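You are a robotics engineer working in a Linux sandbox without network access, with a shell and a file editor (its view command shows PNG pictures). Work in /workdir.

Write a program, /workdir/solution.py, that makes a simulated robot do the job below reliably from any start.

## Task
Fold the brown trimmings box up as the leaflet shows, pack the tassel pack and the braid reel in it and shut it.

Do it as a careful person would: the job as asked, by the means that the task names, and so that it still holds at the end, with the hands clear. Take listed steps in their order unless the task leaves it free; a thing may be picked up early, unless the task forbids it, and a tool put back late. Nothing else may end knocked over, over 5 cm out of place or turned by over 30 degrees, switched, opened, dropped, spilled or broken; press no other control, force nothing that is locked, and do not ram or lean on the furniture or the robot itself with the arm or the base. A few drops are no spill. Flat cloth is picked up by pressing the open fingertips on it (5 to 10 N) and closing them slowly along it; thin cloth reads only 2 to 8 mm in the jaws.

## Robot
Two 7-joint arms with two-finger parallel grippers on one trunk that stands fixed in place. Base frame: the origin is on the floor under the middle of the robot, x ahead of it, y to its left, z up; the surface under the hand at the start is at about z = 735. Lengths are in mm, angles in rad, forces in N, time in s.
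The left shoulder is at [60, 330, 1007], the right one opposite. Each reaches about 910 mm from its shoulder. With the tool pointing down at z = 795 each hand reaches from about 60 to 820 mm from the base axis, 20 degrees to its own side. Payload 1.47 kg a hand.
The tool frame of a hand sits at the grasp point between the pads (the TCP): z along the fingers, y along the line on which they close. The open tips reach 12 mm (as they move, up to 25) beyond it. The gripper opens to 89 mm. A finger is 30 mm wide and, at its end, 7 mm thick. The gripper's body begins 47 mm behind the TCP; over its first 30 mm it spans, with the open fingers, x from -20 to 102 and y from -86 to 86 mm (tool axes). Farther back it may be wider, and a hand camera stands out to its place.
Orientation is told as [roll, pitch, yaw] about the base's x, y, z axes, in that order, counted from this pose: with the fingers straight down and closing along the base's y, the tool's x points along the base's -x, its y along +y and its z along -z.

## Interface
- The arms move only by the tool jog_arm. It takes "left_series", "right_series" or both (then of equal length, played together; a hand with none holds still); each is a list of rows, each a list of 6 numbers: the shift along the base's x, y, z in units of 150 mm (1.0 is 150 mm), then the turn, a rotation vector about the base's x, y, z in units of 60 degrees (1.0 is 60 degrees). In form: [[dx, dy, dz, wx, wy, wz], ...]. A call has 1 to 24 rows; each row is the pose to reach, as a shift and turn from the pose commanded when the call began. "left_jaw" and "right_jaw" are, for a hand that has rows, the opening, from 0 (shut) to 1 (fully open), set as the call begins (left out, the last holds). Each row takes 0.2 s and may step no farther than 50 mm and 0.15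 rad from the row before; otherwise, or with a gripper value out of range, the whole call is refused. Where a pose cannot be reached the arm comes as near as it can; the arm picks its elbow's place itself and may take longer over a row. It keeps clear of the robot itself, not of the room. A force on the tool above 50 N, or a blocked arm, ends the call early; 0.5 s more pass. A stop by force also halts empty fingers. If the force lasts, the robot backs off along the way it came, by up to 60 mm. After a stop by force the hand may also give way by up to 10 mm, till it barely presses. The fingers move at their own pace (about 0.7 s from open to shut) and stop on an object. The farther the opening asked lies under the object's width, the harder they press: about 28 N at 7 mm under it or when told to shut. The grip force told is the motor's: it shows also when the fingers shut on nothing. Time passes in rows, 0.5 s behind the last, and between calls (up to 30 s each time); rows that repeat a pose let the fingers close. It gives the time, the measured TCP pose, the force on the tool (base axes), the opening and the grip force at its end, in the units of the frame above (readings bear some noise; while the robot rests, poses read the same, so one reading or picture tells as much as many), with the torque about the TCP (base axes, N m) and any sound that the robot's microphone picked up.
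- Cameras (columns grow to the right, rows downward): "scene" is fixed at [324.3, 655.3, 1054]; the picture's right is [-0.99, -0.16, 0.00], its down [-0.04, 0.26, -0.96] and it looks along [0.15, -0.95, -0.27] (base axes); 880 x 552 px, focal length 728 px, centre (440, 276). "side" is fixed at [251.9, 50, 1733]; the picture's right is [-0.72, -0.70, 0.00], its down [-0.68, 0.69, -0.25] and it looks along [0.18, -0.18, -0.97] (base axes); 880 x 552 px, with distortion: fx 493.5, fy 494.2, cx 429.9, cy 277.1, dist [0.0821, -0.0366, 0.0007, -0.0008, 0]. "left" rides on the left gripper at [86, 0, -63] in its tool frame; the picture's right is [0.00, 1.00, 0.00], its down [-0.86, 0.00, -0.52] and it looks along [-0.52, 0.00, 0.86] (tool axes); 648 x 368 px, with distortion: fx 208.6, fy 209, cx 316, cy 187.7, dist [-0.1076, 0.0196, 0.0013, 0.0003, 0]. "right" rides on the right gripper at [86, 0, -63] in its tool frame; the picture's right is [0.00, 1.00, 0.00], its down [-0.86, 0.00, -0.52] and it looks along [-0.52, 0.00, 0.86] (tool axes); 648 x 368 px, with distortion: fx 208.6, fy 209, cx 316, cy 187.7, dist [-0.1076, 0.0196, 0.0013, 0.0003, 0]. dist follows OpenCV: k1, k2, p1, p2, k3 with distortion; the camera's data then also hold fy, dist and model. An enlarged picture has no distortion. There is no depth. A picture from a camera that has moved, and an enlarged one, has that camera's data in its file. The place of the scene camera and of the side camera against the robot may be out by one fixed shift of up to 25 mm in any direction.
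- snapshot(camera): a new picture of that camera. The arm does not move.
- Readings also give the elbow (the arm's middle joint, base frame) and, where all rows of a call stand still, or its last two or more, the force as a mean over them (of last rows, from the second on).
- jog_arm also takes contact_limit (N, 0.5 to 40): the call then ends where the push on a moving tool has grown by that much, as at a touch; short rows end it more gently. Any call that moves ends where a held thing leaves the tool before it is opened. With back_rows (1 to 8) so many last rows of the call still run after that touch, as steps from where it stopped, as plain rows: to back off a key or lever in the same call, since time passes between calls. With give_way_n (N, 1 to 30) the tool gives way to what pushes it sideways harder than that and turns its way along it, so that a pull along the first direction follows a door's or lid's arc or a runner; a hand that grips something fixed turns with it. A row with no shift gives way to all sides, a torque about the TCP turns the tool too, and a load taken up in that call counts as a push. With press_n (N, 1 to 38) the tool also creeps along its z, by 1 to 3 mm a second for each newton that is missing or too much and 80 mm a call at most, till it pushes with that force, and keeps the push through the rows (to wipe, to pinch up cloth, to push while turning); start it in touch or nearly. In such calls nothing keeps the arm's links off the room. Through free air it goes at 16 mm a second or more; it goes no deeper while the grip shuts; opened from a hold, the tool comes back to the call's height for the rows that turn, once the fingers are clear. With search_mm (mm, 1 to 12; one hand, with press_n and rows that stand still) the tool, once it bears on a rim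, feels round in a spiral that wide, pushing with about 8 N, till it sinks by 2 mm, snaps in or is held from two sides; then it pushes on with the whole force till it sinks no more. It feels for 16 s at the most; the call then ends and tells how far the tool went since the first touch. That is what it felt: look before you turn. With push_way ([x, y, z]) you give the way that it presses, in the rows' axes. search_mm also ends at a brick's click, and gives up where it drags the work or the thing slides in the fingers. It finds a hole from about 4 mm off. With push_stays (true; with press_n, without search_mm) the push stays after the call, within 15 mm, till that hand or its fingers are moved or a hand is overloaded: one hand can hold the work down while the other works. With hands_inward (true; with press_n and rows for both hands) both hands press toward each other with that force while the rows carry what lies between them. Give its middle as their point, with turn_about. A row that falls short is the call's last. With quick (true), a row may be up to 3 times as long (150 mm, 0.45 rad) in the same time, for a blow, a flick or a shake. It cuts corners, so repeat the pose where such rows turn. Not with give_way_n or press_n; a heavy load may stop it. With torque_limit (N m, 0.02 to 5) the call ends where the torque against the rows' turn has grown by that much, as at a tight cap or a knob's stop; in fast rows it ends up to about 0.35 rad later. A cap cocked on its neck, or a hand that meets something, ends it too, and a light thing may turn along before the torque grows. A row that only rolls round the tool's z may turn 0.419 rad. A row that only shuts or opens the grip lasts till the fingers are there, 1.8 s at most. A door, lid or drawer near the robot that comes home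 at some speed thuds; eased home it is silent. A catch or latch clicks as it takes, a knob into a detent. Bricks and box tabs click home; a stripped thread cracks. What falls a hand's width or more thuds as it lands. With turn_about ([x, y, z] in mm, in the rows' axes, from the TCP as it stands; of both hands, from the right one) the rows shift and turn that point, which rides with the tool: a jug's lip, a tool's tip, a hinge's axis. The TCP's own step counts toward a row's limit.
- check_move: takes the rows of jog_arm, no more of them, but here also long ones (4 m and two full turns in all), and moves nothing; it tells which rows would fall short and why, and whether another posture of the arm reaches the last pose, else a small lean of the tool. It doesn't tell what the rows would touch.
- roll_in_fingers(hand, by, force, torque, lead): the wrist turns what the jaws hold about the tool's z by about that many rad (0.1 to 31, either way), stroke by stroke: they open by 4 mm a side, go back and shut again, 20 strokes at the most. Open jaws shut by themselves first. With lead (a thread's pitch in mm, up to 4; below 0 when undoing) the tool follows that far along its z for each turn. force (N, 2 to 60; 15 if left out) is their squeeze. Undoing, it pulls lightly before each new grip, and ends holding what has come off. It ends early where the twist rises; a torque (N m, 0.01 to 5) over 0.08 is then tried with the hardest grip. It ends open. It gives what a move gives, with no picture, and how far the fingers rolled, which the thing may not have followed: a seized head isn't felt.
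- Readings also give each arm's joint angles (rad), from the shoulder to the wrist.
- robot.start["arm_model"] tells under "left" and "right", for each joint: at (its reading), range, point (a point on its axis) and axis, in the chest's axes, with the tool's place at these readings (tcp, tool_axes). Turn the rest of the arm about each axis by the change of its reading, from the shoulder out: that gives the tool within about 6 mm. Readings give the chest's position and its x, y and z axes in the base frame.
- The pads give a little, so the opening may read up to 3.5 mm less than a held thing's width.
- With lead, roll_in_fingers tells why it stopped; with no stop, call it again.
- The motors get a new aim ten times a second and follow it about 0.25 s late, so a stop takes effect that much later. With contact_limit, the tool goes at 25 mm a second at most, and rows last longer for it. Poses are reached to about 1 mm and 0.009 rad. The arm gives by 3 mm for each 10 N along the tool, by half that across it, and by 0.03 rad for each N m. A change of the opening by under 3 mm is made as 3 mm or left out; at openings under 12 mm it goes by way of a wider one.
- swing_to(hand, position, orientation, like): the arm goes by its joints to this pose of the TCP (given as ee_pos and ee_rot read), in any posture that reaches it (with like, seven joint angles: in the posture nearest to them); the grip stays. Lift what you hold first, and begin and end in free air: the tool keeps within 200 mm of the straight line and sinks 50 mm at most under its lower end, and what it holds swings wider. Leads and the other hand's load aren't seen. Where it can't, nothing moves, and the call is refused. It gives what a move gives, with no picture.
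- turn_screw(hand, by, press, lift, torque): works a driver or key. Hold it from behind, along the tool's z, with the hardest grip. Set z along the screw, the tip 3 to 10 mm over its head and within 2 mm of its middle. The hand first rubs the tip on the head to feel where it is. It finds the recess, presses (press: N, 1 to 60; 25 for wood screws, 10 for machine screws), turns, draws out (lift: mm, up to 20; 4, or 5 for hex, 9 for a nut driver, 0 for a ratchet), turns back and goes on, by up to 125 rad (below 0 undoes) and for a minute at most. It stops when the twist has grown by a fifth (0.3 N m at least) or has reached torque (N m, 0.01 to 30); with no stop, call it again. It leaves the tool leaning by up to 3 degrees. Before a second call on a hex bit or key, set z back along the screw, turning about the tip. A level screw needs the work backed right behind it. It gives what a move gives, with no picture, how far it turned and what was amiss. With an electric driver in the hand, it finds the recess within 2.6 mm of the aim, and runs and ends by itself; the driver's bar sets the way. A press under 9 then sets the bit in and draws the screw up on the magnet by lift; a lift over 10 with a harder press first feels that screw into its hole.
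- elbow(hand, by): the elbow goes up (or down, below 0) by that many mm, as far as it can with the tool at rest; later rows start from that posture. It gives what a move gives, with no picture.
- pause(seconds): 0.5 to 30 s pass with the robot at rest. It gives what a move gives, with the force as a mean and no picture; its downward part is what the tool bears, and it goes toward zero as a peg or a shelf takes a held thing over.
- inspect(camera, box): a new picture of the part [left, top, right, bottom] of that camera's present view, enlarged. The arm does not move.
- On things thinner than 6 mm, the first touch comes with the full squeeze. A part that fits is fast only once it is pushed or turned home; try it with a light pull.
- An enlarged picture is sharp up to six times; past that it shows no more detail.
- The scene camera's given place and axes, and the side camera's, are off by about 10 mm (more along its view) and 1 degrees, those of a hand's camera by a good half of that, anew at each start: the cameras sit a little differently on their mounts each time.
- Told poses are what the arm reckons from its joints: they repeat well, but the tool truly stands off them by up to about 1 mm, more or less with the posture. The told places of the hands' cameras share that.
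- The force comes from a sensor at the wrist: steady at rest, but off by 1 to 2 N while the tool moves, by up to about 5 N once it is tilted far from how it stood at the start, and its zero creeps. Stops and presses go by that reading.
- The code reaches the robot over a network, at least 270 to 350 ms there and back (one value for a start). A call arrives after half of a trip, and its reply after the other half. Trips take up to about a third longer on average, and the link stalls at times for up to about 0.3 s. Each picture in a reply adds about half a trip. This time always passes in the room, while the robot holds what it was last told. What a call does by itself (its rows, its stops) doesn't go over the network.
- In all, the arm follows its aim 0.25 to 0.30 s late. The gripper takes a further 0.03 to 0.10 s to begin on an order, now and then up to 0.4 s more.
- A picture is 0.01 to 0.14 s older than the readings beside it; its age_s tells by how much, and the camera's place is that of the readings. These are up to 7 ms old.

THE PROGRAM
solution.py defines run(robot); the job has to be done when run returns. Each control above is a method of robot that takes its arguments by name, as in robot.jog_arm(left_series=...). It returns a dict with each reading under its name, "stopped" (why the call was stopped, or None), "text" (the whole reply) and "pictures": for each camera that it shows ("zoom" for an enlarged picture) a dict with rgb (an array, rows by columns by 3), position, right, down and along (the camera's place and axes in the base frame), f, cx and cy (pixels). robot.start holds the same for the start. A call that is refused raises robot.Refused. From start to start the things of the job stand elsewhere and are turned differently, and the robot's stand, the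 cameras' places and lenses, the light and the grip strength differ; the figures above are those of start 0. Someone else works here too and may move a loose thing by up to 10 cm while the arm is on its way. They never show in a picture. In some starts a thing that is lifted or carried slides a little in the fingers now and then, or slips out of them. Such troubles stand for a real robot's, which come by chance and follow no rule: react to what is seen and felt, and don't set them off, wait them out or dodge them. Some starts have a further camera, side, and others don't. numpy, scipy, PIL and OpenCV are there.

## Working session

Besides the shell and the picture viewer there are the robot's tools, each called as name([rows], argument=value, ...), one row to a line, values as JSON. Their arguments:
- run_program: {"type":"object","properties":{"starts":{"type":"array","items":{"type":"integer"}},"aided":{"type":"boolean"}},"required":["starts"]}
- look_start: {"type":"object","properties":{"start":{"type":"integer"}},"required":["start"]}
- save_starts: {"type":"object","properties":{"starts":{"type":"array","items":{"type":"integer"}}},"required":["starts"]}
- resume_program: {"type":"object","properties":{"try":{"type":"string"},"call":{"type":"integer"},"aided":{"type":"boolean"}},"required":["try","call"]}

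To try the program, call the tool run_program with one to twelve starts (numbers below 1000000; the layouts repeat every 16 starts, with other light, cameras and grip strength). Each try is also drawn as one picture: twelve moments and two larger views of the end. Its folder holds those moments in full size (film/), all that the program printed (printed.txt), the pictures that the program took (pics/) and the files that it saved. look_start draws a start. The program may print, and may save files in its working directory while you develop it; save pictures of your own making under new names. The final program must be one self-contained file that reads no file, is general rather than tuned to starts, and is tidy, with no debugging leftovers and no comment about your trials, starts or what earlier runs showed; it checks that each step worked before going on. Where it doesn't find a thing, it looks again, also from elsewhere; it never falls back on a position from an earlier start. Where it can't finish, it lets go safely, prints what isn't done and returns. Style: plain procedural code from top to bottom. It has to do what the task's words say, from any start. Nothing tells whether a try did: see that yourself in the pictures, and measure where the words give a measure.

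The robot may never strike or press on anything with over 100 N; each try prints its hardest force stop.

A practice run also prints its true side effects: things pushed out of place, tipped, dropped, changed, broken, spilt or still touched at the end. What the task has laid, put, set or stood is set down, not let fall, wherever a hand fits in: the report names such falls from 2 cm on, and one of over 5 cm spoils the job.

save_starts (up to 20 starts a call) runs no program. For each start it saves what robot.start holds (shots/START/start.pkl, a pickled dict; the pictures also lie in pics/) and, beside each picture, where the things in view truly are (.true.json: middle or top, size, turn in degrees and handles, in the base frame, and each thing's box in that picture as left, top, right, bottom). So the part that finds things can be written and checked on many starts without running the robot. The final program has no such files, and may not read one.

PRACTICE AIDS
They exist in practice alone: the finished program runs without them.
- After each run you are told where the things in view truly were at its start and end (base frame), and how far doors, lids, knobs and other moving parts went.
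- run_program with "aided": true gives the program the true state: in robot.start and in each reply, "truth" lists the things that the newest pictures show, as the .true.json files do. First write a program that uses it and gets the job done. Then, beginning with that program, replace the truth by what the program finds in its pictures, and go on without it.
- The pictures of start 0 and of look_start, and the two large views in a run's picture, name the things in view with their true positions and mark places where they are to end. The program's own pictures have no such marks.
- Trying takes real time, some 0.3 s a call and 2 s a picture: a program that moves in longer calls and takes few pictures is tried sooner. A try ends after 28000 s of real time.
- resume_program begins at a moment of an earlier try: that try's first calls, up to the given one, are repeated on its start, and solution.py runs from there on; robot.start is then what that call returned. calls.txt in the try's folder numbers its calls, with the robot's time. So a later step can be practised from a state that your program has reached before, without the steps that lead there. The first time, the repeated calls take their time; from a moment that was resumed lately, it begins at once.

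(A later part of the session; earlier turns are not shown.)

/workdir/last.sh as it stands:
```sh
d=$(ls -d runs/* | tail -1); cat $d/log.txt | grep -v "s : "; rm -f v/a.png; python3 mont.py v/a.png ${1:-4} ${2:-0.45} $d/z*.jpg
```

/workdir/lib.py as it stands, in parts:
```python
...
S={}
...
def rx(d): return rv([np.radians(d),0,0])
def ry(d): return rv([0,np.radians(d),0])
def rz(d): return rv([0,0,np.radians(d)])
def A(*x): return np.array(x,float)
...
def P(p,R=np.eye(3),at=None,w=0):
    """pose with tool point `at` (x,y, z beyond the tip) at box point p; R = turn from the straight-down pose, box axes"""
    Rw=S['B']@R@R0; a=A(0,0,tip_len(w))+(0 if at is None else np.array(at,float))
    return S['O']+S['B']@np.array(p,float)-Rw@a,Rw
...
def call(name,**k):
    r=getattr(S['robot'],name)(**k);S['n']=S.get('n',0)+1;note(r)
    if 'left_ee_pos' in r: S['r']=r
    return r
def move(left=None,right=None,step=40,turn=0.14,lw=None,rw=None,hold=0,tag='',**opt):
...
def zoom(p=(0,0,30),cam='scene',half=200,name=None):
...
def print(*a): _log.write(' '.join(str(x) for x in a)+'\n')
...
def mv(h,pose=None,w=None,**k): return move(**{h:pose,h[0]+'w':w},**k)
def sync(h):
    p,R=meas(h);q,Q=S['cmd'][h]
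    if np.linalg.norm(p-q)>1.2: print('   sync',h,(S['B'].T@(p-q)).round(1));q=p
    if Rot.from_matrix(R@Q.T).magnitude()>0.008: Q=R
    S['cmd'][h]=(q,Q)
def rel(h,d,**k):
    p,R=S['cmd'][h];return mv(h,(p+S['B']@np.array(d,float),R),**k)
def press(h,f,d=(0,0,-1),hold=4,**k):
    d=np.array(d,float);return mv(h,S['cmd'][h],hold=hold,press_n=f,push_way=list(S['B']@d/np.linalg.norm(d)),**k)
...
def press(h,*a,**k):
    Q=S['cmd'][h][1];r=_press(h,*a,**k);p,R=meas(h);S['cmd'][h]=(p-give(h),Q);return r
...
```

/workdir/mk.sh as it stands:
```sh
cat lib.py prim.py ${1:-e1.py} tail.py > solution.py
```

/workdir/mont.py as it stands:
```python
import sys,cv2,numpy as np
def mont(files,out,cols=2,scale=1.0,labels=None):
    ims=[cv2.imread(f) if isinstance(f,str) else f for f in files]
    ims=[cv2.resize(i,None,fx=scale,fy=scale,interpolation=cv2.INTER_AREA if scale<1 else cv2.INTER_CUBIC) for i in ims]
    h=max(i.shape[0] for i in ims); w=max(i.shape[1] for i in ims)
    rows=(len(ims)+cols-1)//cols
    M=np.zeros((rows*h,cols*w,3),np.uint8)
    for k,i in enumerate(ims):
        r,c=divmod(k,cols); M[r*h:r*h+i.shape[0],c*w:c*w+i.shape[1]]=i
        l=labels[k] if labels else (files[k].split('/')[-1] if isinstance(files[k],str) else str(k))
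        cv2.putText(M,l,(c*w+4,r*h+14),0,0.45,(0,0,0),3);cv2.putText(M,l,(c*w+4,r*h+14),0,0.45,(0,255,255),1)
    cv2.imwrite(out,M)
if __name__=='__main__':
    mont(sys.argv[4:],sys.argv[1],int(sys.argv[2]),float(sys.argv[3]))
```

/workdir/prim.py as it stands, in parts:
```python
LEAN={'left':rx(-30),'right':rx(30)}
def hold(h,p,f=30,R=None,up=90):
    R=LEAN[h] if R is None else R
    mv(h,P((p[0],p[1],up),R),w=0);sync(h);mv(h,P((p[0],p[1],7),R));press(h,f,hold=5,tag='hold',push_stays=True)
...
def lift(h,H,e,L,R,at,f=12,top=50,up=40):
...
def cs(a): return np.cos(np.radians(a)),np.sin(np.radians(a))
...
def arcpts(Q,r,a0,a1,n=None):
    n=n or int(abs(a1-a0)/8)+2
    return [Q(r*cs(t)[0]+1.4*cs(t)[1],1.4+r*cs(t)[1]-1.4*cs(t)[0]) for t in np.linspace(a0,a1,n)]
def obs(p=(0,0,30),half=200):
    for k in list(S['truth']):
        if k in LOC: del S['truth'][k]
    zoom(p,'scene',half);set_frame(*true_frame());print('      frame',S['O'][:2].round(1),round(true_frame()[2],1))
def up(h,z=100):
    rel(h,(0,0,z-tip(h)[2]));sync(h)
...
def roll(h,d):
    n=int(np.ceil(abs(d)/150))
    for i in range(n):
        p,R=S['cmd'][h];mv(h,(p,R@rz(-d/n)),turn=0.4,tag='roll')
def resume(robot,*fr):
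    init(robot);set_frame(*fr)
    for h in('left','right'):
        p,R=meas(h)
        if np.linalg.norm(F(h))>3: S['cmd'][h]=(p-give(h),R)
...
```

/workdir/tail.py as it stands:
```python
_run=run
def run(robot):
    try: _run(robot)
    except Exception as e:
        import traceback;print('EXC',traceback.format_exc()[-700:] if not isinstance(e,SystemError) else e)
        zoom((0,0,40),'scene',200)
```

resume_program(try="runs/015_start4", call=74, aided=true)

```text
start 4: the program ran to its end; ended at 231 s after 39 calls; force stops 0; side effects: tr box is still touched; picture: runs/016_start4/film.png
truly, at the start (base frame, mm): brown trimmings box middle [386.0, -117.0, 736.0], turned -167.0 degrees; tassel pack middle [429.0, 203.0, 752.0], turned -153.0 degrees; brown trimmings box inside top [386.0, -119.0, 738.0], turned -167.0 degrees; braid reel middle [394.0, 291.0, 752.0], turned -169.0 degrees; brown trimmings box back wall middle [410.0, -218.0, 736.0], turned to -0.0 degrees (shut 90.0, open 0.0); brown trimmings box left back ear middle [525.0, -190.0, 736.0], turned to 0.0 degrees (shut 90.0, open 0.0); trimmings board middle [412.0, 245.0, 739.0], turned -159.0 degrees; brown trimmings box left side middle [502.0, -90.0, 736.0], turned to -0.0 degrees (shut 90.0, open 0.0); brown trimmings box lid middle [432.0, -315.0, 736.0], turned to 0.0 degrees (shut 90.0, open 0.0); brown trimmings box right back ear middle [294.0, -244.0, 736.0], turned to 0.0 degrees (shut 90.0, open 0.0); brown trimmings box left lid wing middle [538.0, -293.0, 736.0], turned to 0.0 degrees (shut 90.0, open 0.0); brown trimmings box right side middle [270.0, -144.0, 736.0], turned to -0.0 degrees (shut 90.0, open 0.0); brown trimmings box right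 lid wing middle [328.0, -343.0, 736.0], turned to 0.0 degrees (shut 90.0, open 0.0); brown trimmings box front wall middle [362.0, -15.0, 736.0], turned to -0.0 degrees (shut 90.0, open 0.0); brown trimmings box left front ear middle [478.0, 10.0, 736.0], turned to -0.0 degrees (shut 90.0, open 0.0); brown trimmings box wall top middle [355.0, 15.0, 736.0], turned to -0.0 degrees (shut 90.0, open 0.0)
truly, at the end (base frame, mm): brown trimmings box middle [423.0, -114.0, 736.0], turned -173.0 degrees; tassel pack middle [429.0, 203.0, 752.0], turned -153.0 degrees; brown trimmings box inside top [423.0, -116.0, 738.0], turned -173.0 degrees; braid reel middle [394.0, 291.0, 752.0], turned -169.0 degrees; brown trimmings box back wall middle [435.0, -217.0, 737.0], turned to 0.2 degrees (shut 90.0, open 0.0); brown trimmings box right back ear middle [366.0, -196.0, 767.0], turned to 87.2 degrees (shut 90.0, open 0.0); brown trimmings box left back ear middle [497.0, -180.0, 767.0], turned to 87.9 degrees (shut 90.0, open 0.0); brown trimmings box inner wall middle [413.0, -27.0, 799.0], turned to 70.0 degrees (shut 90.0, open 0.0); brown trimmings box right side middle [329.0, -125.0, 764.0], turned to 82.9 degrees (shut 90.0, open 0.0); brown trimmings box left side middle [517.0, -103.0, 764.0], turned to 83.5 degrees (shut 90.0, open 0.0); brown trimmings box wall top middle [410.0, -3.0, 783.0], turned to 30.9 degrees (shut 90.0, open 0.0); brown trimmings box front wall middle [412.0, -21.0, 758.0], turned to 51.5 degrees (shut 90.0, open 0.0); brown trimmings box right front ear middle [349.0, -46.0, 767.0], turned to 84.6 degrees (shut 90.0, open 0.0); brown trimmings box left front ear middle [479.0, -30.0, 767.0], turned to 83.6 degrees (shut 90.0, open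 0.0); brown trimmings box lid middle [447.0, -316.0, 737.0], turned to -0.2 degrees (shut 90.0, open 0.0); brown trimmings box right lid wing middle [340.0, -332.0, 737.0], turned to 0.1 degrees (shut 90.0, open 0.0)
truly, parts that move: brown trimmings box back wall turns from 90 (shut) to 0 (open) degrees: -0 at the start, -0.1 to 0.2 on the way, 0.2 at the end; brown trimmings box left back ear turns from 90 (shut) to 0 (open) degrees: 0 at the start, -11.2 to 148.5 on the way, 87.9 at the end; brown trimmings box left side turns from 90 (shut) to 0 (open) degrees: -0 at the start, -0 to 140.1 on the way, 83.5 at the end; brown trimmings box lid turns from 90 (shut) to 0 (open) degrees: 0 at the start, -0.2 to 0.1 on the way, -0.2 at the end; brown trimmings box right back ear turns from 90 (shut) to 0 (open) degrees: 0 at the start, -9 to 147.6 on the way, 87.2 at the end; brown trimmings box left lid wing turns from 90 (shut) to 0 (open) degrees: 0 at the start, 0 to 0.1 on the way, 0.1 at the end; brown trimmings box right side turns from 90 (shut) to 0 (open) degrees: -0 at the start, -0 to 139.1 on the way, 82.9 at the end; brown trimmings box right lid wing turns from 90 (shut) to 0 (open) degrees: 0 at the start, 0 to 0.2 on the way, 0.1 at the end
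```

```bash
cd /workdir && sh last.sh 4 0.45
```

```text
[2] 180s roll: L [0.5,199.4,110.5] F[0.1,-0.6,-0.2] 
[3] 182s roll: L [0.7,199.2,110.1] F[0.4,-0.2,-0.2] 
[6] 187s hold: R [-0.3,-34,3.3] F[-7.9,-6.5,29] 
[9] 192s down: L [-0,210.4,0] F[-0,0.8,3.1]  (R [0,-34,3] F[-7,-6,28]) 
[10] 194s edge: L [0.5,207.1,0] F[-1.6,7.5,10.9]  (R [0,-34,3] F[-6,-5,30]) 
[11] 197s arc: L [-0.1,173.6,78.9] F[0.1,4.5,1.9]  (R [0,-34,3] F[-6,-5,30]) 
      front wall=31.9 inner wall=12.2 left back ear=87.9 left front ear=83.5 left side=79.2 right back ear=87.2 right front ear=84.5 right side=78.9 wall top=13.4 base=[422.0, -115.0, 736.0] -173.0 tilt 0
[14] 200s off: L [0.4,214.5,16] F[-0.1,-0.2,-0.2]  (R [0,-34,3] F[-6,-4,30]) 
   sync left [0.5 0.6 1. ]
      front wall=9.3 left back ear=87.9 left front ear=83.5 left side=79.2 right back ear=87.2 right front ear=84.5 right side=78.9 wall top=-0.8 base=[422.0, -115.0, 736.0] -173.0 tilt 0
[16] 204s up: L [-0.5,93.1,97.7] F[0.4,1.4,1.7]  (R [0,-34,3] F[-6,-4,30]) 
      front wall=58.9 inner wall=18.8 left back ear=87.9 left front ear=83.5 left side=79.2 right back ear=87.2 right front ear=84.5 right side=78.9 wall top=45.3 base=[422.0, -115.0, 736.0] -173.0 tilt 0
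[18] 206s roll 120: L [-0.3,70.6,94.3] F[0.8,1,2.6]  (R [1,-34,3] F[-6,-4,30]) 
      front wall=72.1 inner wall=18.1 left back ear=87.9 left front ear=85.1 left side=79.0 right back ear=87.2 right front ear=85.0 right side=78.8 wall top=46.9 base=[423.0, -115.0, 736.0] -173.0 tilt 0
[21] 209s roll 155: L [-0.4,50.9,79.7] F[-0,-0.4,4.7]  (R [1,-34,3] F[-5,-4,30]) 
      front wall=81.2 inner wall=20.8 left back ear=87.9 left front ear=90.0 left side=79.2 right back ear=87.2 right front ear=90.3 right side=79.1 wall top=56.0 base=[423.0, -115.0, 736.0] -173.0 tilt 0
[23] 212s roll 180: L [0.8,31.8,62.5] F[0.1,2.9,5.7]  (R [1,-34,3] F[-5,-4,30]) 
      front wall=92.4 inner wall=38.9 left back ear=87.9 left front ear=106.9 left side=82.0 right back ear=87.2 right front ear=107.2 right side=82.0 wall top=48.3 base=[423.0, -115.0, 736.0] -173.0 tilt 0
[25] 214s roll 205: L [4.6,17.7,56.8] F[-1.9,7.5,25.9]  (R [1,-34,3] F[-5,-4,29]) 
      front wall=92.1 inner wall=62.2 left back ear=87.9 left front ear=104.7 left side=82.4 right back ear=87.2 right front ear=105.0 right side=82.5 wall top=35.2 base=[423.0, -115.0, 736.0] -173.0 tilt 0
[27] 216s roll 230: L [4.9,20.2,50.7] F[-2.6,1.5,37.7]  (R [1,-34,3] F[-4,-4,29]) 
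      front wall=91.4 inner wall=87.5 left back ear=87.9 left front ear=99.9 left side=83.7 right back ear=87.2 right front ear=100.2 right side=83.8 wall top=21.6 base=[423.0, -115.0, 736.0] -173.0 tilt 0
[29] 219s roll 250: L [-1,35.6,18.7] F[0.4,-5.7,1.2]  (R [1,-33,3] F[-5,-4,30]) 
      front wall=89.0 inner wall=104.6 left back ear=87.9 left front ear=89.5 left side=86.3 right back ear=87.2 right front ear=89.5 right side=86.3 wall top=50.7 base=[423.0, -115.0, 736.0] -173.0 tilt 0
[31] 221s roll 262: L [-0.7,43.7,15.1] F[0.8,-5.9,-1]  (R [1,-33,4] F[-5,-3,29]) 
      front wall=89.5 inner wall=112.0 left back ear=87.9 left front ear=89.5 left side=87.1 right back ear=87.2 right front ear=89.5 right side=87.1 wall top=53.8 base=[423.0, -114.0, 736.0] -173.0 tilt 0
[33] 224s roll 270: L [-0.8,51.1,13] F[-0.4,-3.5,-0.2]  (R [1,-33,4] F[-4,-3,29]) 
      front wall=90.3 inner wall=120.0 left back ear=87.9 left front ear=89.8 left side=87.6 right back ear=87.2 right front ear=89.8 right side=87.6 wall top=54.8 base=[423.0, -114.0, 736.0] -173.0 tilt 0
[35] 226s roll 276: L [-0.6,54.7,12.5] F[1.4,-7,-2.7]  (R [1,-33,4] F[-4,-3,29]) 
      front wall=90.6 inner wall=121.5 left back ear=87.9 left front ear=90.0 left side=87.7 right back ear=87.2 right front ear=90.0 right side=87.7 wall top=57.4 base=[423.0, -114.0, 736.0] -173.0 tilt 0
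   sync left [-0.1 -1.3 -0.6]
      front wall=51.5 inner wall=70.0 left back ear=87.9 left front ear=83.6 left side=83.5 right back ear=87.2 right front ear=84.6 right side=82.9 wall top=30.9 base=[423.0, -114.0, 736.0] -173.0 tilt 0
```

View /workdir/v/a.png

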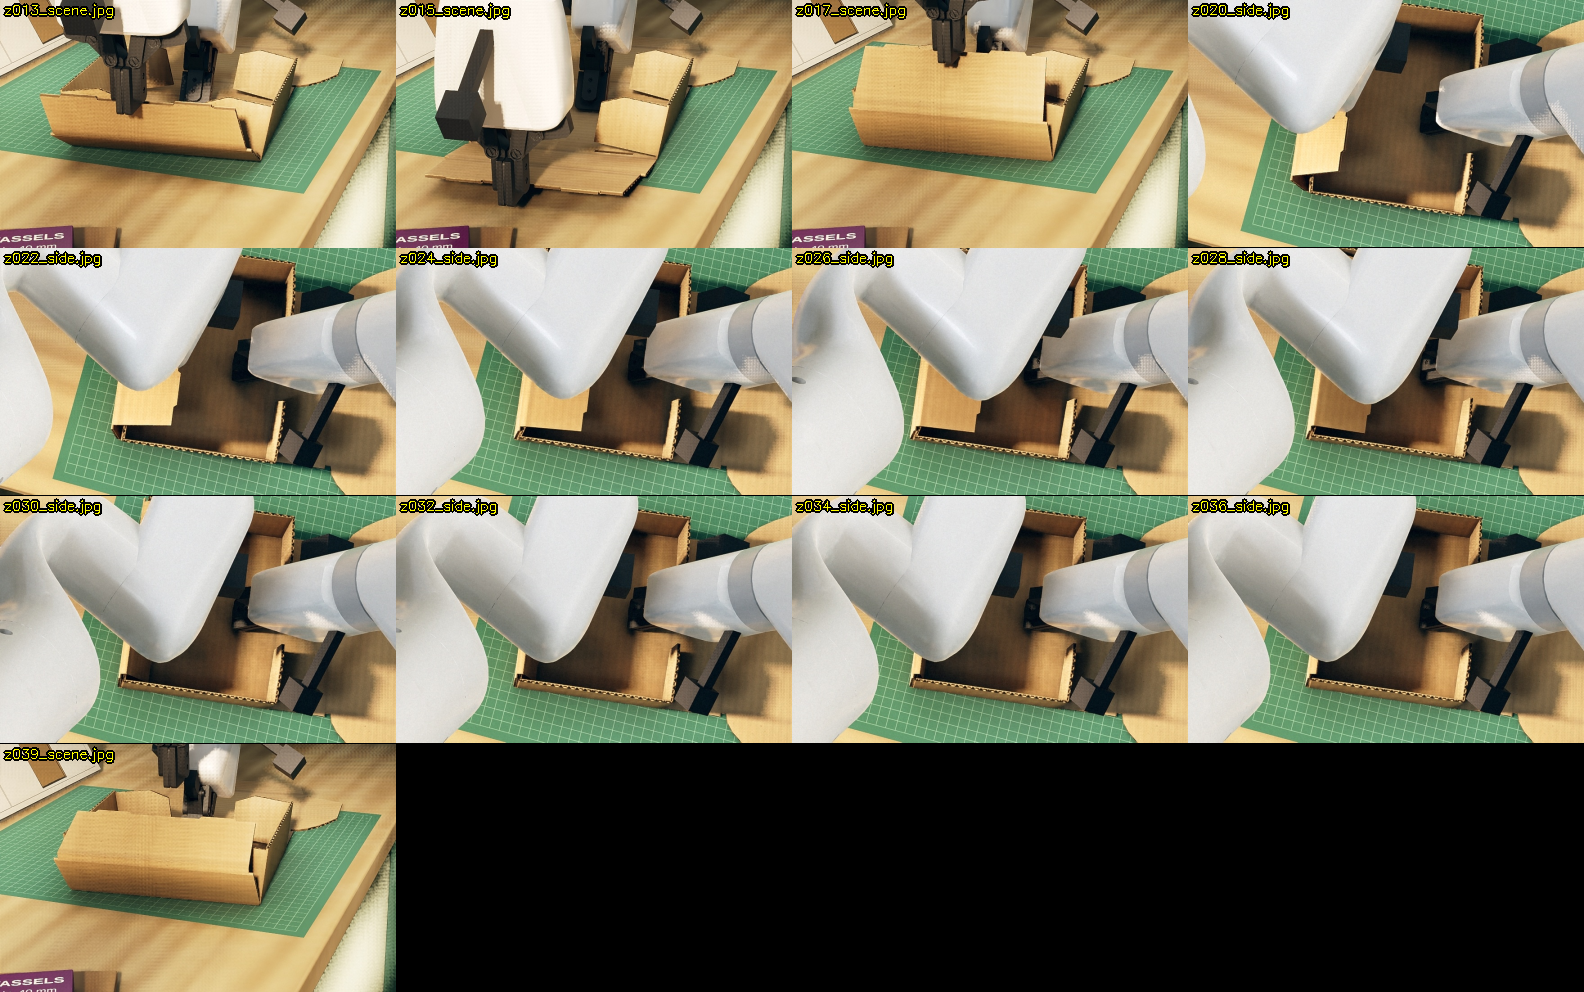

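```bash
cd /workdir && sed -n 1,3p runs/016_start4/calls.txt | cut -c1-150; tail -8 runs/016_start4/calls.txt | cut -c1-150; cat > e1.py <<'E'
def run(robot):
    resume(robot,423,-114.4,6.7);h='left';R=ry(-25)
    rel(h,(0,-4,0));zoom(cam='right')
    up('right');mv('right',[P((-110,-35,100),R),P((-110,72,100),R),P((-65,72,72),R)]);sync('right');zoom()
    mv('right',P((-65,72,63),R))
    for f in(8,16,24,32): press('right',f,hold=6,tag='top');zoom(cam='side')
    up('right');rel('right',(-60,0,0));zoom(cam='side');rel(h,(0,-20,0));up(h);zoom()
    move(left=P((0,200,140),rz(270)));mv('right',P((0,-30,140),rx(30)));zoom((0,70,20),cam='right',half=120)
E
sh mk.sh
```

```text
1 2.7 s jog_arm
2 5.7 s jog_arm
3 7.3 s jog_arm
106 221.6 s inspect
107 223.6 s jog_arm
108 224.0 s inspect
109 226.1 s jog_arm
110 226.4 s inspect
111 227.7 s jog_arm
112 230.0 s jog_arm
113 230.3 s inspect
```

resume_program(try="runs/016_start4", call=109, aided=true)

```text
start 4: the program ran to its end; ended at 244 s after 15 calls; force stops 0; side effects: tr box is still touched; picture: runs/017_start4/film.png
truly, at the start (base frame, mm): brown trimmings box middle [386.0, -117.0, 736.0], turned -167.0 degrees; tassel pack middle [429.0, 203.0, 752.0], turned -153.0 degrees; brown trimmings box inside top [386.0, -119.0, 738.0], turned -167.0 degrees; braid reel middle [394.0, 291.0, 752.0], turned -169.0 degrees; brown trimmings box back wall middle [410.0, -218.0, 736.0], turned to -0.0 degrees (shut 90.0, open 0.0); brown trimmings box left back ear middle [525.0, -190.0, 736.0], turned to 0.0 degrees (shut 90.0, open 0.0); trimmings board middle [412.0, 245.0, 739.0], turned -159.0 degrees; brown trimmings box left side middle [502.0, -90.0, 736.0], turned to -0.0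 degrees (shut 90.0, open 0.0); brown trimmings box lid middle [432.0, -315.0, 736.0], turned to 0.0 degrees (shut 90.0, open 0.0); brown trimmings box right back ear middle [294.0, -244.0, 736.0], turned to 0.0 degrees (shut 90.0, open 0.0); brown trimmings box left lid wing middle [538.0, -293.0, 736.0], turned to 0.0 degrees (shut 90.0, open 0.0); brown trimmings box right side middle [270.0, -144.0, 736.0], turned to -0.0 degrees (shut 90.0, open 0.0); brown trimmings box right lid wing middle [328.0, -343.0, 736.0], turned to 0.0 degrees (shut 90.0, open 0.0); brown trimmings box front wall middle [362.0, -15.0, 736.0], turned to -0.0 degrees (shut 90.0, open 0.0); brown trimmings box left front ear middle [478.0, 10.0, 736.0], turned to -0.0 degrees (shut 90.0, open 0.0); brown trimmings box wall top middle [355.0, 15.0, 736.0], turned to -0.0 degrees (shut 90.0, open 0.0)
truly, at the end (base frame, mm): brown trimmings box middle [420.0, -78.0, 736.0], turned -174.0 degrees; tassel pack middle [429.0, 203.0, 752.0], turned -153.0 degrees; brown trimmings box inside top [421.0, -80.0, 738.0], turned -174.0 degrees; braid reel middle [394.0, 291.0, 752.0], turned -169.0 degrees; brown trimmings box right side middle [323.0, -89.0, 763.0], turned to 75.5 degrees (shut 90.0, open 0.0); brown trimmings box right front ear middle [342.0, -11.0, 770.0], turned to 84.6 degrees (shut 90.0, open 0.0); brown trimmings box inner wall middle [410.0, 12.0, 798.0], turned to 70.1 degrees (shut 90.0, open 0.0); brown trimmings box front wall middle [410.0, 16.0, 757.0], turned to 48.1 degrees (shut 90.0, open 0.0); brown trimmings box left front ear middle [477.0, 5.0, 767.0], turned to 83.5 degrees (shut 90.0, open 0.0); brown trimmings box wall top middle [408.0, 35.0, 781.0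], turned to 31.2 degrees (shut 90.0, open 0.0); brown trimmings box left side middle [514.0, -68.0, 764.0], turned to 83.4 degrees (shut 90.0, open 0.0); brown trimmings box right back ear middle [359.0, -161.0, 770.0], turned to 86.9 degrees (shut 90.0, open 0.0); brown trimmings box left back ear middle [494.0, -145.0, 767.0], turned to 87.6 degrees (shut 90.0, open 0.0); brown trimmings box back wall middle [432.0, -182.0, 737.0], turned to 0.0 degrees (shut 90.0, open 0.0); brown trimmings box lid middle [443.0, -280.0, 737.0], turned to -0.0 degrees (shut 90.0, open 0.0); brown trimmings box right lid wing middle [336.0, -296.0, 737.0], turned to 0.1 degrees (shut 90.0, open 0.0)
truly, parts that move: brown trimmings box back wall turns from 90 (shut) to 0 (open) degrees: -0 at the start, -0 to 0.2 on the way, 0 at the end; brown trimmings box left back ear turns from 90 (shut) to 0 (open) degrees: 0 at the start, 0 to 87.9 on the way, 87.6 at the end; brown trimmings box left side turns from 90 (shut) to 0 (open) degrees: -0 at the start, -0 to 87.8 on the way, 83.4 at the end; brown trimmings box lid turns from 90 (shut) to 0 (open) degrees: 0 at the start, -0.2 to 0 on the way, -0 at the end; brown trimmings box right back ear turns from 90 (shut) to 0 (open) degrees: 0 at the start, 0 to 87.2 on the way, 86.9 at the end; brown trimmings box left lid wing turns from 90 (shut) to 0 (open) degrees: 0 at the start, 0 to 0 on the way, 0 at the end; brown trimmings box right side turns from 90 (shut) to 0 (open) degrees: -0 at the start, -0 to 87.8 on the way, 75.5 at the end; brown trimmings box right lid wing turns from 90 (shut) to 0 (open) degrees: 0 at the start, 0 to 0.1 on the way, 0.1 at the end
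```

```bash
cd /workdir && sh last.sh 4 0.45
```

```text
      front wall=90.4 inner wall=119.5 left back ear=87.9 left front ear=89.9 left side=87.8 right back ear=87.2 right front ear=89.9 right side=87.8 wall top=56.8 base=[423.0, -114.0, 736.0] -173.0 tilt 0
      front wall=51.5 inner wall=70.2 left back ear=87.6 left front ear=83.6 left side=83.5 right back ear=86.9 right front ear=84.7 right side=82.9 wall top=30.4 base=[419.0, -79.0, 736.0] -173.0 tilt 0
[9] 238s top: R [-65.2,71.5,39.4] F[-1.6,-0.3,-0.4] 
      front wall=51.5 inner wall=70.2 left back ear=87.6 left front ear=83.6 left side=83.5 right back ear=86.9 right front ear=84.7 right side=82.9 wall top=30.4 base=[419.0, -79.0, 736.0] -173.0 tilt 0
[12] 241s top: R [-64.9,71.6,24.7] F[-1.9,-0.4,0.4] right hand out of reach, approached as far as the arm can: row 3 (row 3: the arm would mee
      front wall=51.3 inner wall=70.4 left back ear=87.6 left front ear=83.6 left side=83.5 right back ear=86.9 right front ear=84.6 right side=82.9 wall top=30.7 base=[419.0, -79.0, 736.0] -173.0 tilt 0
[14] 243s top: R [-65.3,71.6,9.4] F[-1.8,-0.7,0.8] stopped in row 5 (left hand): the arm was blocked (arm near the other arm); the commanded 
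EXC stop
      front wall=48.1 inner wall=70.1 left back ear=87.6 left front ear=83.5 left side=83.4 right back ear=86.9 right front ear=84.6 right side=75.5 wall top=31.2 base=[420.0, -78.0, 736.0] -174.0 tilt 0
```

```bash
cd /workdir; cat > e1.py <<'E'
def run(robot):
    resume(robot,423,-114.4,6.7);h='left';R=ry(-25)
    rel(h,(0,0,-6));press(h,25,hold=6,push_stays=True,tag='pin');zoom(cam='right')
    up('right');mv('right',[P((-110,-35,100),R),P((-110,72,100),R),P((-65,72,72),R)]);sync('right');zoom()
    mv('right',P((-65,72,68),R))
    for f in(8,16,24,32): press('right',f,hold=5,tag='top');zoom(cam='side')
    up('right');rel('right',(-60,0,0));zoom(cam='side');rel(h,(0,0,12));rel(h,(0,-20,0));up(h);zoom()
    move(left=P((0,200,140),rz(270)));mv('right',P((0,-30,140),rx(30)));zoom((0,70,20),cam='right',half=120)
E
sh mk.sh
```

```text
(no output)
```

resume_program(try="runs/016_start4", call=109, aided=true)

```text
start 4: the program ran to its end; ended at 263 s after 29 calls; force stops 0; side effects: none; picture: runs/018_start4/film.png
truly, at the start (base frame, mm): brown trimmings box middle [386.0, -117.0, 736.0], turned -167.0 degrees; tassel pack middle [429.0, 203.0, 752.0], turned -153.0 degrees; brown trimmings box inside top [386.0, -119.0, 738.0], turned -167.0 degrees; braid reel middle [394.0, 291.0, 752.0], turned -169.0 degrees; brown trimmings box back wall middle [410.0, -218.0, 736.0], turned to -0.0 degrees (shut 90.0, open 0.0); brown trimmings box left back ear middle [525.0, -190.0, 736.0], turned to 0.0 degrees (shut 90.0, open 0.0); trimmings board middle [412.0, 245.0, 739.0], turned -159.0 degrees; brown trimmings box left side middle [502.0, -90.0, 736.0], turned to -0.0 degrees (shut 90.0, open 0.0); brown trimmings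 box lid middle [432.0, -315.0, 736.0], turned to 0.0 degrees (shut 90.0, open 0.0); brown trimmings box right back ear middle [294.0, -244.0, 736.0], turned to 0.0 degrees (shut 90.0, open 0.0); brown trimmings box left lid wing middle [538.0, -293.0, 736.0], turned to 0.0 degrees (shut 90.0, open 0.0); brown trimmings box right side middle [270.0, -144.0, 736.0], turned to -0.0 degrees (shut 90.0, open 0.0); brown trimmings box right lid wing middle [328.0, -343.0, 736.0], turned to 0.0 degrees (shut 90.0, open 0.0); brown trimmings box front wall middle [362.0, -15.0, 736.0], turned to -0.0 degrees (shut 90.0, open 0.0); brown trimmings box left front ear middle [478.0, 10.0, 736.0], turned to -0.0 degrees (shut 90.0, open 0.0); brown trimmings box wall top middle [355.0, 15.0, 736.0], turned to -0.0 degrees (shut 90.0, open 0.0)
truly, at the end (base frame, mm): brown trimmings box middle [421.0, -95.0, 737.0], turned -173.0 degrees; tassel pack middle [429.0, 203.0, 752.0], turned -153.0 degrees; brown trimmings box inside top [422.0, -96.0, 738.0], turned -173.0 degrees; braid reel middle [394.0, 291.0, 752.0], turned -169.0 degrees; brown trimmings box wall top middle [409.0, 16.0, 783.0], turned to 32.7 degrees (shut 90.0, open 0.0); brown trimmings box inner wall middle [412.0, -9.0, 798.0], turned to 71.4 degrees (shut 90.0, open 0.0); brown trimmings box right back ear middle [365.0, -177.0, 767.0], turned to 86.8 degrees (shut 90.0, open 0.0); brown trimmings box left back ear middle [495.0, -161.0, 767.0], turned to 87.5 degrees (shut 90.0, open 0.0); brown trimmings box front wall middle [411.0, -2.0, 758.0], turned to 51.5 degrees (shut 90.0, open 0.0); brown trimmings box back wall middle [433.0, -198.0, 736.0], turned to -0.0 degrees (shut 90.0, open 0.0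); brown trimmings box right side middle [327.0, -106.0, 764.0], turned to 82.9 degrees (shut 90.0, open 0.0); brown trimmings box left side middle [515.0, -84.0, 764.0], turned to 83.6 degrees (shut 90.0, open 0.0); brown trimmings box right front ear middle [347.0, -27.0, 767.0], turned to 84.7 degrees (shut 90.0, open 0.0); brown trimmings box left front ear middle [478.0, -11.0, 767.0], turned to 83.6 degrees (shut 90.0, open 0.0); brown trimmings box lid middle [445.0, -297.0, 736.0], turned to 0.0 degrees (shut 90.0, open 0.0); trimmings board middle [412.0, 245.0, 739.0], turned -159.0 degrees
truly, parts that move: brown trimmings box back wall turns from 90 (shut) to 0 (open) degrees: -0 at the start, -0 to 0.2 on the way, -0 at the end; brown trimmings box left back ear turns from 90 (shut) to 0 (open) degrees: 0 at the start, 0 to 87.9 on the way, 87.5 at the end; brown trimmings box left side turns from 90 (shut) to 0 (open) degrees: -0 at the start, -0 to 87.9 on the way, 83.6 at the end; brown trimmings box lid turns from 90 (shut) to 0 (open) degrees: 0 at the start, -0.2 to 0 on the way, 0 at the end; brown trimmings box right back ear turns from 90 (shut) to 0 (open) degrees: 0 at the start, 0 to 87.2 on the way, 86.8 at the end; brown trimmings box left lid wing turns from 90 (shut) to 0 (open) degrees: 0 at the start, 0 to 0.1 on the way, 0.1 at the end; brown trimmings box right side turns from 90 (shut) to 0 (open) degrees: -0 at the start, -0 to 87.9 on the way, 82.9 at the end; brown trimmings box right lid wing turns from 90 (shut) to 0 (open) degrees: 0 at the start, 0 to 0.1 on the way, 0.1 at the end
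```

```bash
cd /workdir; sh last.sh 4 0.45
```

```text
[2] 230s pin: L [-1.7,53.7,2.6] F[-7.3,3.4,25.3]  (R [-0,-34,3] F[-3,-3,28]) 
      front wall=90.5 inner wall=120.5 left back ear=87.9 left side=87.9 right back ear=87.2 right front ear=90.0 right side=87.9 wall top=58.2 base=[423.0, -114.0, 736.0] -173.0 tilt 0
      front wall=90.5 inner wall=120.2 left back ear=87.9 left side=87.9 right back ear=87.2 right front ear=90.0 right side=87.9 wall top=58.3 base=[423.0, -114.0, 736.0] -173.0 tilt 0
[10] 240s top: R [-109.9,48,78.6] F[-1.5,-0.7,0.2]  (L [-1,53,3] F[-7,3,26]) 
      front wall=90.5 inner wall=120.2 left back ear=87.9 left side=87.9 right back ear=87.2 right front ear=90.0 right side=87.9 wall top=58.3 base=[424.0, -114.0, 736.0] -173.0 tilt 0
[13] 243s top: R [-109.4,48.2,42.9] F[-0.9,-0.6,0.2]  (L [-1,53,3] F[-7,3,25]) 
      front wall=90.5 inner wall=120.2 left back ear=87.9 left side=87.9 right back ear=87.2 right front ear=90.0 right side=87.9 wall top=58.4 base=[424.0, -114.0, 736.0] -173.0 tilt 0
[15] 245s top: R [-109.3,47.6,6.7] F[-1.5,-0.6,0.1]  (L [-1,53,3] F[-7,3,25]) 
      front wall=90.5 inner wall=120.2 left back ear=87.9 left side=87.9 right back ear=87.1 right front ear=90.0 right side=87.9 wall top=58.4 base=[424.0, -114.0, 736.0] -173.0 tilt 0
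[17] 248s top: R [-109.6,47.8,6.5] F[-6.1,-7.9,30.2]  (L [-1,53,3] F[-6,3,25]) 
      front wall=90.5 inner wall=120.2 left back ear=87.9 left side=87.9 right back ear=87.1 right front ear=90.0 right side=87.9 wall top=58.4 base=[424.0, -114.0, 736.0] -173.0 tilt 0
   sync right [-0.1  0.7  2.8]
      front wall=90.5 inner wall=120.1 left back ear=87.9 left side=87.9 right back ear=87.1 right front ear=90.0 right side=87.9 wall top=58.4 base=[424.0, -114.0, 736.0] -173.0 tilt 0
      front wall=51.5 inner wall=71.4 left back ear=87.5 left side=83.6 right back ear=86.8 right front ear=84.7 right side=82.9 wall top=32.7 base=[421.0, -95.0, 737.0] -173.0 tilt 0
      front wall=51.5 inner wall=71.4 left back ear=87.5 left front ear=83.6 left side=83.6 right back ear=86.8 right front ear=84.7 right side=82.9 wall top=32.7 base=[421.0, -95.0, 737.0] -173.0 tilt 0
```

```bash
cd /workdir && grep "s : " runs/018_start4/log.txt | cut -c1-260; cat > last.sh <<'E'
d=$(ls -d runs/* | tail -1); cat $d/log.txt | grep -v "s : .*[])0-9] $"; rm -f v/a.png; python3 mont.py v/a.png ${1:-4} ${2:-0.45} $d/z*.jpg
E
```

```text
[1] 227s : L [-1.7,53.7,8.6] F[0.5,-4.6,1.5]  (R [-0,-34,3] F[-4,-3,29]) 
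[5] 232s : R [-2.3,-35.2,88.1] F[-0.6,-0.9,0.8]  (L [-2,54,3] F[-7,3,26]) 
[6] 235s : R [-109.5,48.6,100] F[-1.6,-0.5,-0.3]  (L [-1,53,3] F[-8,4,26]) right hand out of reach, approached as far as the arm can: row 8 (row 8: the arm would mee
[9] 237s : R [-109.5,48.6,100.1] F[-1.5,-0.6,-0.2]  (L [-1,53,3] F[-7,4,26]) right hand out of reach, approached as far as the arm can: row 1 (row 1: the arm would mee
[19] 250s : R [-109,48.1,92.1] F[-1.6,-0.7,-0.1]  (L [-0,53,3] F[-6,3,25]) 
[20] 252s : R [-169.4,49.2,91.6] F[-1.6,-0.7,-0.5]  (L [-0,53,3] F[-6,2,25]) 
[22] 254s : L [-1,56.2,3] F[0.5,-1.4,2] 
[23] 255s : L [-1.3,37.4,2.9] F[-0.5,0.5,3.4] 
[24] 256s : L [-1.5,37.4,99] F[0.5,-0.4,-0.4] 
[26] 259s : L [0.8,199.7,139.1] F[0.6,-0.3,-0.3] 
[27] 262s : R [-0.3,-29.1,139.7] F[-0.9,-1,0.9] 
```

View /workdir/runs/018_start4/z004_right.jpg

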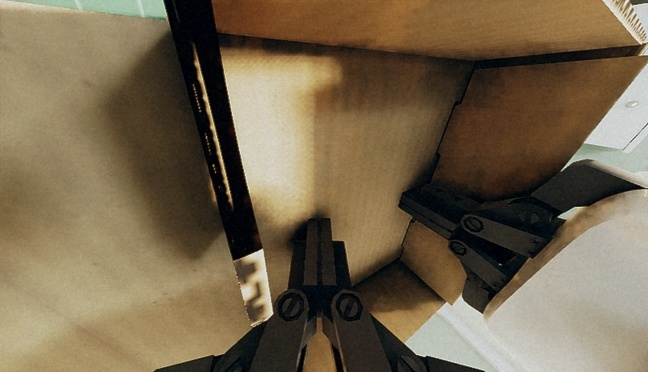

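```bash
cd /workdir && cat >> prim.py <<'E'
def check(h,poses,quiet=False):
    p,R=S['cmd'][h]
    r=S['robot'].check_move(**{h+'_series':[list((q-p)/150)+list(Rot.from_matrix(Q@R.T).as_rotvec()/np.radians(60)) for q,Q in poses]});S['n']=S.get('n',0)+1
    if not quiet: print('   check',r['text'][:230].replace('\n',' | '))
    return r
E
cat > e1.py <<'E'
def run(robot):
    resume(robot,423,-114.4,6.7);h='left'
    rel(h,(0,0,-6));press(h,25,hold=6,push_stays=True,tag='pin')
    up('right');best=None
    for u,R in((-65,ry(-20)@rx(40)),(-65,ry(-10)@rx(55)),(70,ry(35)@rx(40)),(70,ry(25)@rx(30)@rz(-180)),(70,ry(30)@rx(50))):
        W=[P((u,-35,110),R),P((u,72,85),R),P((u,72,68),R)]
        r=check('right',W+[P((u,72,50),R)])
        if best is None and 'short' not in r['text'] and 'would' not in r['text']: best=W
    if best is None: return
    mv('right',best);sync('right');zoom()
    for f in(8,16,24,32): press('right',f,hold=5,tag='top');zoom(cam='side')
    up('right');rel('right',(-60,-60,0));zoom(cam='side');rel(h,(0,0,16));rel(h,(0,-20,0));up(h);zoom()
    move(left=P((0,200,140),rz(270)));mv('right',P((0,-30,140),rx(30)));zoom((0,70,20),cam='right',half=120)
E
sh mk.sh
```

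```text
(no output)
```

resume_program(try="runs/016_start4", call=109, aided=true)

```text
start 4: the program ran to its end; ended at 262 s after 31 calls; force stops 0; side effects: none; picture: runs/019_start4/film.png
truly, at the start (base frame, mm): brown trimmings box middle [386.0, -117.0, 736.0], turned -167.0 degrees; tassel pack middle [429.0, 203.0, 752.0], turned -153.0 degrees; brown trimmings box inside top [386.0, -119.0, 738.0], turned -167.0 degrees; braid reel middle [394.0, 291.0, 752.0], turned -169.0 degrees; brown trimmings box back wall middle [410.0, -218.0, 736.0], turned to -0.0 degrees (shut 90.0, open 0.0); brown trimmings box left back ear middle [525.0, -190.0, 736.0], turned to 0.0 degrees (shut 90.0, open 0.0); trimmings board middle [412.0, 245.0, 739.0], turned -159.0 degrees; brown trimmings box left side middle [502.0, -90.0, 736.0], turned to -0.0 degrees (shut 90.0, open 0.0); brown trimmings box lid middle [432.0, -315.0, 736.0], turned to 0.0 degrees (shut 90.0, open 0.0); brown trimmings box right back ear middle [294.0, -244.0, 736.0], turned to 0.0 degrees (shut 90.0, open 0.0); brown trimmings box left lid wing middle [538.0, -293.0, 736.0], turned to 0.0 degrees (shut 90.0, open 0.0); brown trimmings box right side middle [270.0, -144.0, 736.0], turned to -0.0 degrees (shut 90.0, open 0.0); brown trimmings box right lid wing middle [328.0, -343.0, 736.0], turned to 0.0 degrees (shut 90.0, open 0.0); brown trimmings box front wall middle [362.0, -15.0, 736.0], turned to -0.0 degrees (shut 90.0, open 0.0); brown trimmings box left front ear middle [478.0, 10.0, 736.0], turned to -0.0 degrees (shut 90.0, open 0.0); brown trimmings box wall top middle [355.0, 15.0, 736.0], turned to -0.0 degrees (shut 90.0, open 0.0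)
truly, at the end (base frame, mm): brown trimmings box middle [423.0, -109.0, 736.0], turned -173.0 degrees; tassel pack middle [429.0, 203.0, 752.0], turned -153.0 degrees; brown trimmings box inside top [423.0, -111.0, 738.0], turned -173.0 degrees; braid reel middle [394.0, 291.0, 752.0], turned -169.0 degrees; brown trimmings box left back ear middle [494.0, -176.0, 765.0], turned to 87.8 degrees (shut 90.0, open 0.0); brown trimmings box right back ear middle [369.0, -190.0, 765.0], turned to 87.1 degrees (shut 90.0, open 0.0); brown trimmings box wall top middle [415.0, -36.0, 792.0], turned to 82.6 degrees (shut 90.0, open 0.0); brown trimmings box left side middle [514.0, -98.0, 764.0], turned to 88.9 degrees (shut 90.0, open 0.0); brown trimmings box right side middle [332.0, -119.0, 764.0], turned to 88.9 degrees (shut 90.0, open 0.0); brown trimmings box back wall middle [435.0, -213.0, 737.0], turned to 0.0 degrees (shut 90.0, open 0.0); brown trimmings box inner wall middle [415.0, -40.0, 765.0], turned to 96.6 degrees (shut 90.0, open 0.0); brown trimmings box front wall middle [414.0, -33.0, 764.0], turned to 89.5 degrees (shut 90.0, open 0.0); brown trimmings box right front ear middle [352.0, -43.0, 765.0], turned to 89.6 degrees (shut 90.0, open 0.0); brown trimmings box lid middle [446.0, -311.0, 736.0], turned to -0.0 degrees (shut 90.0, open 0.0); trimmings board middle [412.0, 245.0, 739.0], turned -159.0 degrees; brown trimmings box left lid wing middle [554.0, -302.0, 737.0], turned to 0.1 degrees (shut 90.0, open 0.0)
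truly, parts that move: brown trimmings box back wall turns from 90 (shut) to 0 (open) degrees: -0 at the start, -0.4 to 0.2 on the way, 0 at the end; brown trimmings box left back ear turns from 90 (shut) to 0 (open) degrees: 0 at the start, 0 to 87.9 on the way, 87.8 at the end; brown trimmings box left side turns from 90 (shut) to 0 (open) degrees: -0 at the start, -0 to 88.9 on the way, 88.9 at the end; brown trimmings box lid turns from 90 (shut) to 0 (open) degrees: 0 at the start, -0.2 to 0 on the way, -0 at the end; brown trimmings box right back ear turns from 90 (shut) to 0 (open) degrees: 0 at the start, 0 to 87.2 on the way, 87.1 at the end; brown trimmings box left lid wing turns from 90 (shut) to 0 (open) degrees: 0 at the start, 0 to 0.1 on the way, 0.1 at the end; brown trimmings box right side turns from 90 (shut) to 0 (open) degrees: -0 at the start, -0 to 88.9 on the way, 88.9 at the end; brown trimmings box right lid wing turns from 90 (shut) to 0 (open) degrees: 0 at the start, 0 to 0.1 on the way, 0.1 at the end
```

```bash
cd /workdir; sh last.sh 4 0.45
```

```text
[2] 230s pin: L [-1.7,53.7,2.6] F[-7.3,3.4,25.3]  (R [-0,-34,3] F[-3,-3,28]) 
   check every row is in reach
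   check every row is in reach
   check every row is in reach
   check right hand would fall short: row 1, 2, 3, 4 (row 1: joint 2, 7 at its end (1 is at the shoulder); short by 60.0 mm and 2.112 rad; another posture of the arm reaches the last pose)
   check every row is in reach
   sync right [ 0.5 -1.4 -0.4]
      front wall=90.5 inner wall=120.2 left back ear=87.9 left side=87.9 right back ear=87.2 right front ear=90.0 right side=87.9 wall top=58.4 base=[423.0, -114.0, 736.0] -173.0 tilt 0
[12] 240s top: R [-64.5,70,64.2] F[-2,-2.6,7.9]  (L [-1,53,3] F[-7,3,24]) 
      front wall=90.5 inner wall=119.8 left back ear=87.9 left side=87.9 right back ear=87.2 right front ear=90.0 right side=87.9 wall top=58.8 base=[424.0, -114.0, 736.0] -173.0 tilt 0
[15] 243s top: R [-64.3,70,63.7] F[-3.2,-4.6,16]  (L [-1,53,3] F[-8,4,26]) 
      front wall=90.3 inner wall=116.9 left back ear=87.9 left side=88.0 right back ear=87.2 right front ear=89.8 right side=88.0 wall top=61.9 base=[424.0, -114.0, 736.0] -173.0 tilt 0
[17] 245s top: R [-63.9,70.1,61.7] F[-4.6,-6.3,22.4]  (L [-1,53,3] F[-7,4,25]) 
      front wall=89.6 inner wall=100.4 left back ear=87.9 left side=88.7 right back ear=87.1 right front ear=89.6 right side=88.7 wall top=79.0 base=[424.0, -114.0, 737.0] -173.0 tilt 0
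[19] 248s top: R [-63.8,70,60.9] F[-5.4,-7.4,30.6]  (L [-0,53,3] F[-7,3,25]) heard: click, click
      front wall=89.6 inner wall=97.4 left back ear=87.9 left side=88.8 right back ear=87.1 right front ear=89.6 right side=88.8 wall top=83.0 base=[424.0, -114.0, 737.0] -174.0 tilt 0
   sync right [-1.2 -1.5  2.3]
      front wall=89.5 inner wall=96.4 left back ear=87.9 left side=88.9 right back ear=87.1 right front ear=89.6 right side=88.9 wall top=82.8 base=[424.0, -114.0, 736.0] -174.0 tilt 0
   sync left [ 0.9 -0.2 -0.8]
      front wall=89.5 inner wall=96.6 left back ear=87.8 left side=88.9 right back ear=87.1 right front ear=89.6 right side=88.9 wall top=82.6 base=[423.0, -109.0, 736.0] -173.0 tilt 0
      front wall=89.5 inner wall=96.6 left back ear=87.8 left side=88.9 right back ear=87.1 right front ear=89.6 right side=88.9 wall top=82.6 base=[423.0, -109.0, 736.0] -173.0 tilt 0
```

```bash
cd /workdir && tail -2 runs/019_start4/calls.txt
cat >> prim.py <<'E'
def fold(h,H,e,L,R,at,hp,a,f=12):
    o='left' if h=='right' else 'right';H=A(*H,0);e=A(*e,0)
    move(**{h:P(H+e*(L+19)+Z*100,R),o:P((*hp,100),LEAN[o])})
    hold(o,hp)
    Q=lift(h,H,e,L,R,at,top=55,f=f)
    mv(h,[Q(L+4.7,L*.76),Q(L+4.7,L*.2)],tag='off');sync(h)
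    mv(h,[Q(L*cs(t)[0]+1.4,L*cs(t)[1]-13) for t in np.linspace(27,90,9)],tag='up')
    Q2=lambda d,z:Q(d,z+5*abs(R[2,1]))
    mv(h,arcpts(Q2,L-13,90,a),tag='over');call('pause',seconds=8);zoom((0,-200,30),cam='side')
    mv(h,arcpts(Q2,L-13,a,70,5));up(h);up(o)
E
cat > e1.py <<'E'
def run(robot):
    resume(robot,423,-109.4,6.5);obs();roll('left',-270)
    move(right=P((0,-230,120),LEAN['right']),left=P((0,0,120),LEAN['left']))
    fold('right',(87,-230),(1,0),47.8,LEAN['right'],(15,0,0),(-10,-205),158);obs((0,-100,30),300)
    fold('left',(-87,-210),(-1,0),47.8,LEAN['left'],(-15,0,0),(10,-220),158);obs((0,-100,30),300)
    move(right=P((0,-340,120)),left=P((0,-100,120),LEAN['left']));roll('right',-270)
    R=rz(-270);h='right'
    fold(h,(0,-274.8),(0,-1),48.2,R,(-15,0,0),(0,-175),170);obs((0,-100,30),300)
    print(S['n'])
    move(right=P((0,-300,100),R),left=P((0,20,100),LEAN['left']));hold('left',(0,20))
    Q=lift(h,(0,-76.6,0),(0,-1,0),199.6,R,(-15,0,0),f=6,top=30);zoom((0,-200,30),cam='side')
    mv(h,[Q(208,90),Q(208,10)],tag='off');sync(h);zoom((0,-200,30),cam='left')
E
sh mk.sh
```

```text
139 261.0 s snapshot
140 261.6 s inspect
```

```bash
cd /workdir && cat >> e1.py <<'E'
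    mv(h,[Q(199*cs(t)[0]+1.4,199*cs(t)[1]-20) for t in np.linspace(10,90,12)],tag='up');zoom((0,-80,80))
    mv(h,[Q(199*cs(t)[0]+1.4,199*cs(t)[1]-20) for t in np.linspace(90,20,8)],tag='back');up('left');obs((0,-80,60),250)
    mv('left',[P((0,73,100),LEAN['left']),P((0,73,64),LEAN['left'])]);press('left',20,push_stays=True,tag='hold')
    Q=lambda d,z:P((0,-76.6-d,z),R,(-15,0,0))
    mv(h,[Q(199*cs(t)[0]+1.4,199*cs(t)[1]-40) for t in np.linspace(20,90,12)],tag='up');zoom((0,-80,80))
    def L(l):
        r=np.interp(l,[20,90],[118,104]);c,s=cs(l)
        return Q(-r*c+1.4*s,56.4+r*s+1.4*c)
    for a,b in((90,60),(60,45),(45,30),(30,20),(20,12),(12,5),(5,0),(0,-1.5)):
        mv(h,[L(l) for l in np.linspace(a,b,5)],tag=f'shut {b}');zoom((0,0,50),cam='left',half=400)
    call('pause',seconds=10)
    mv(h,[L(l) for l in np.linspace(0,30,5)],tag='open');zoom();up('left');up(h,200);call('pause',seconds=10);zoom()
E
sh mk.sh
```

```text
(no output)
```

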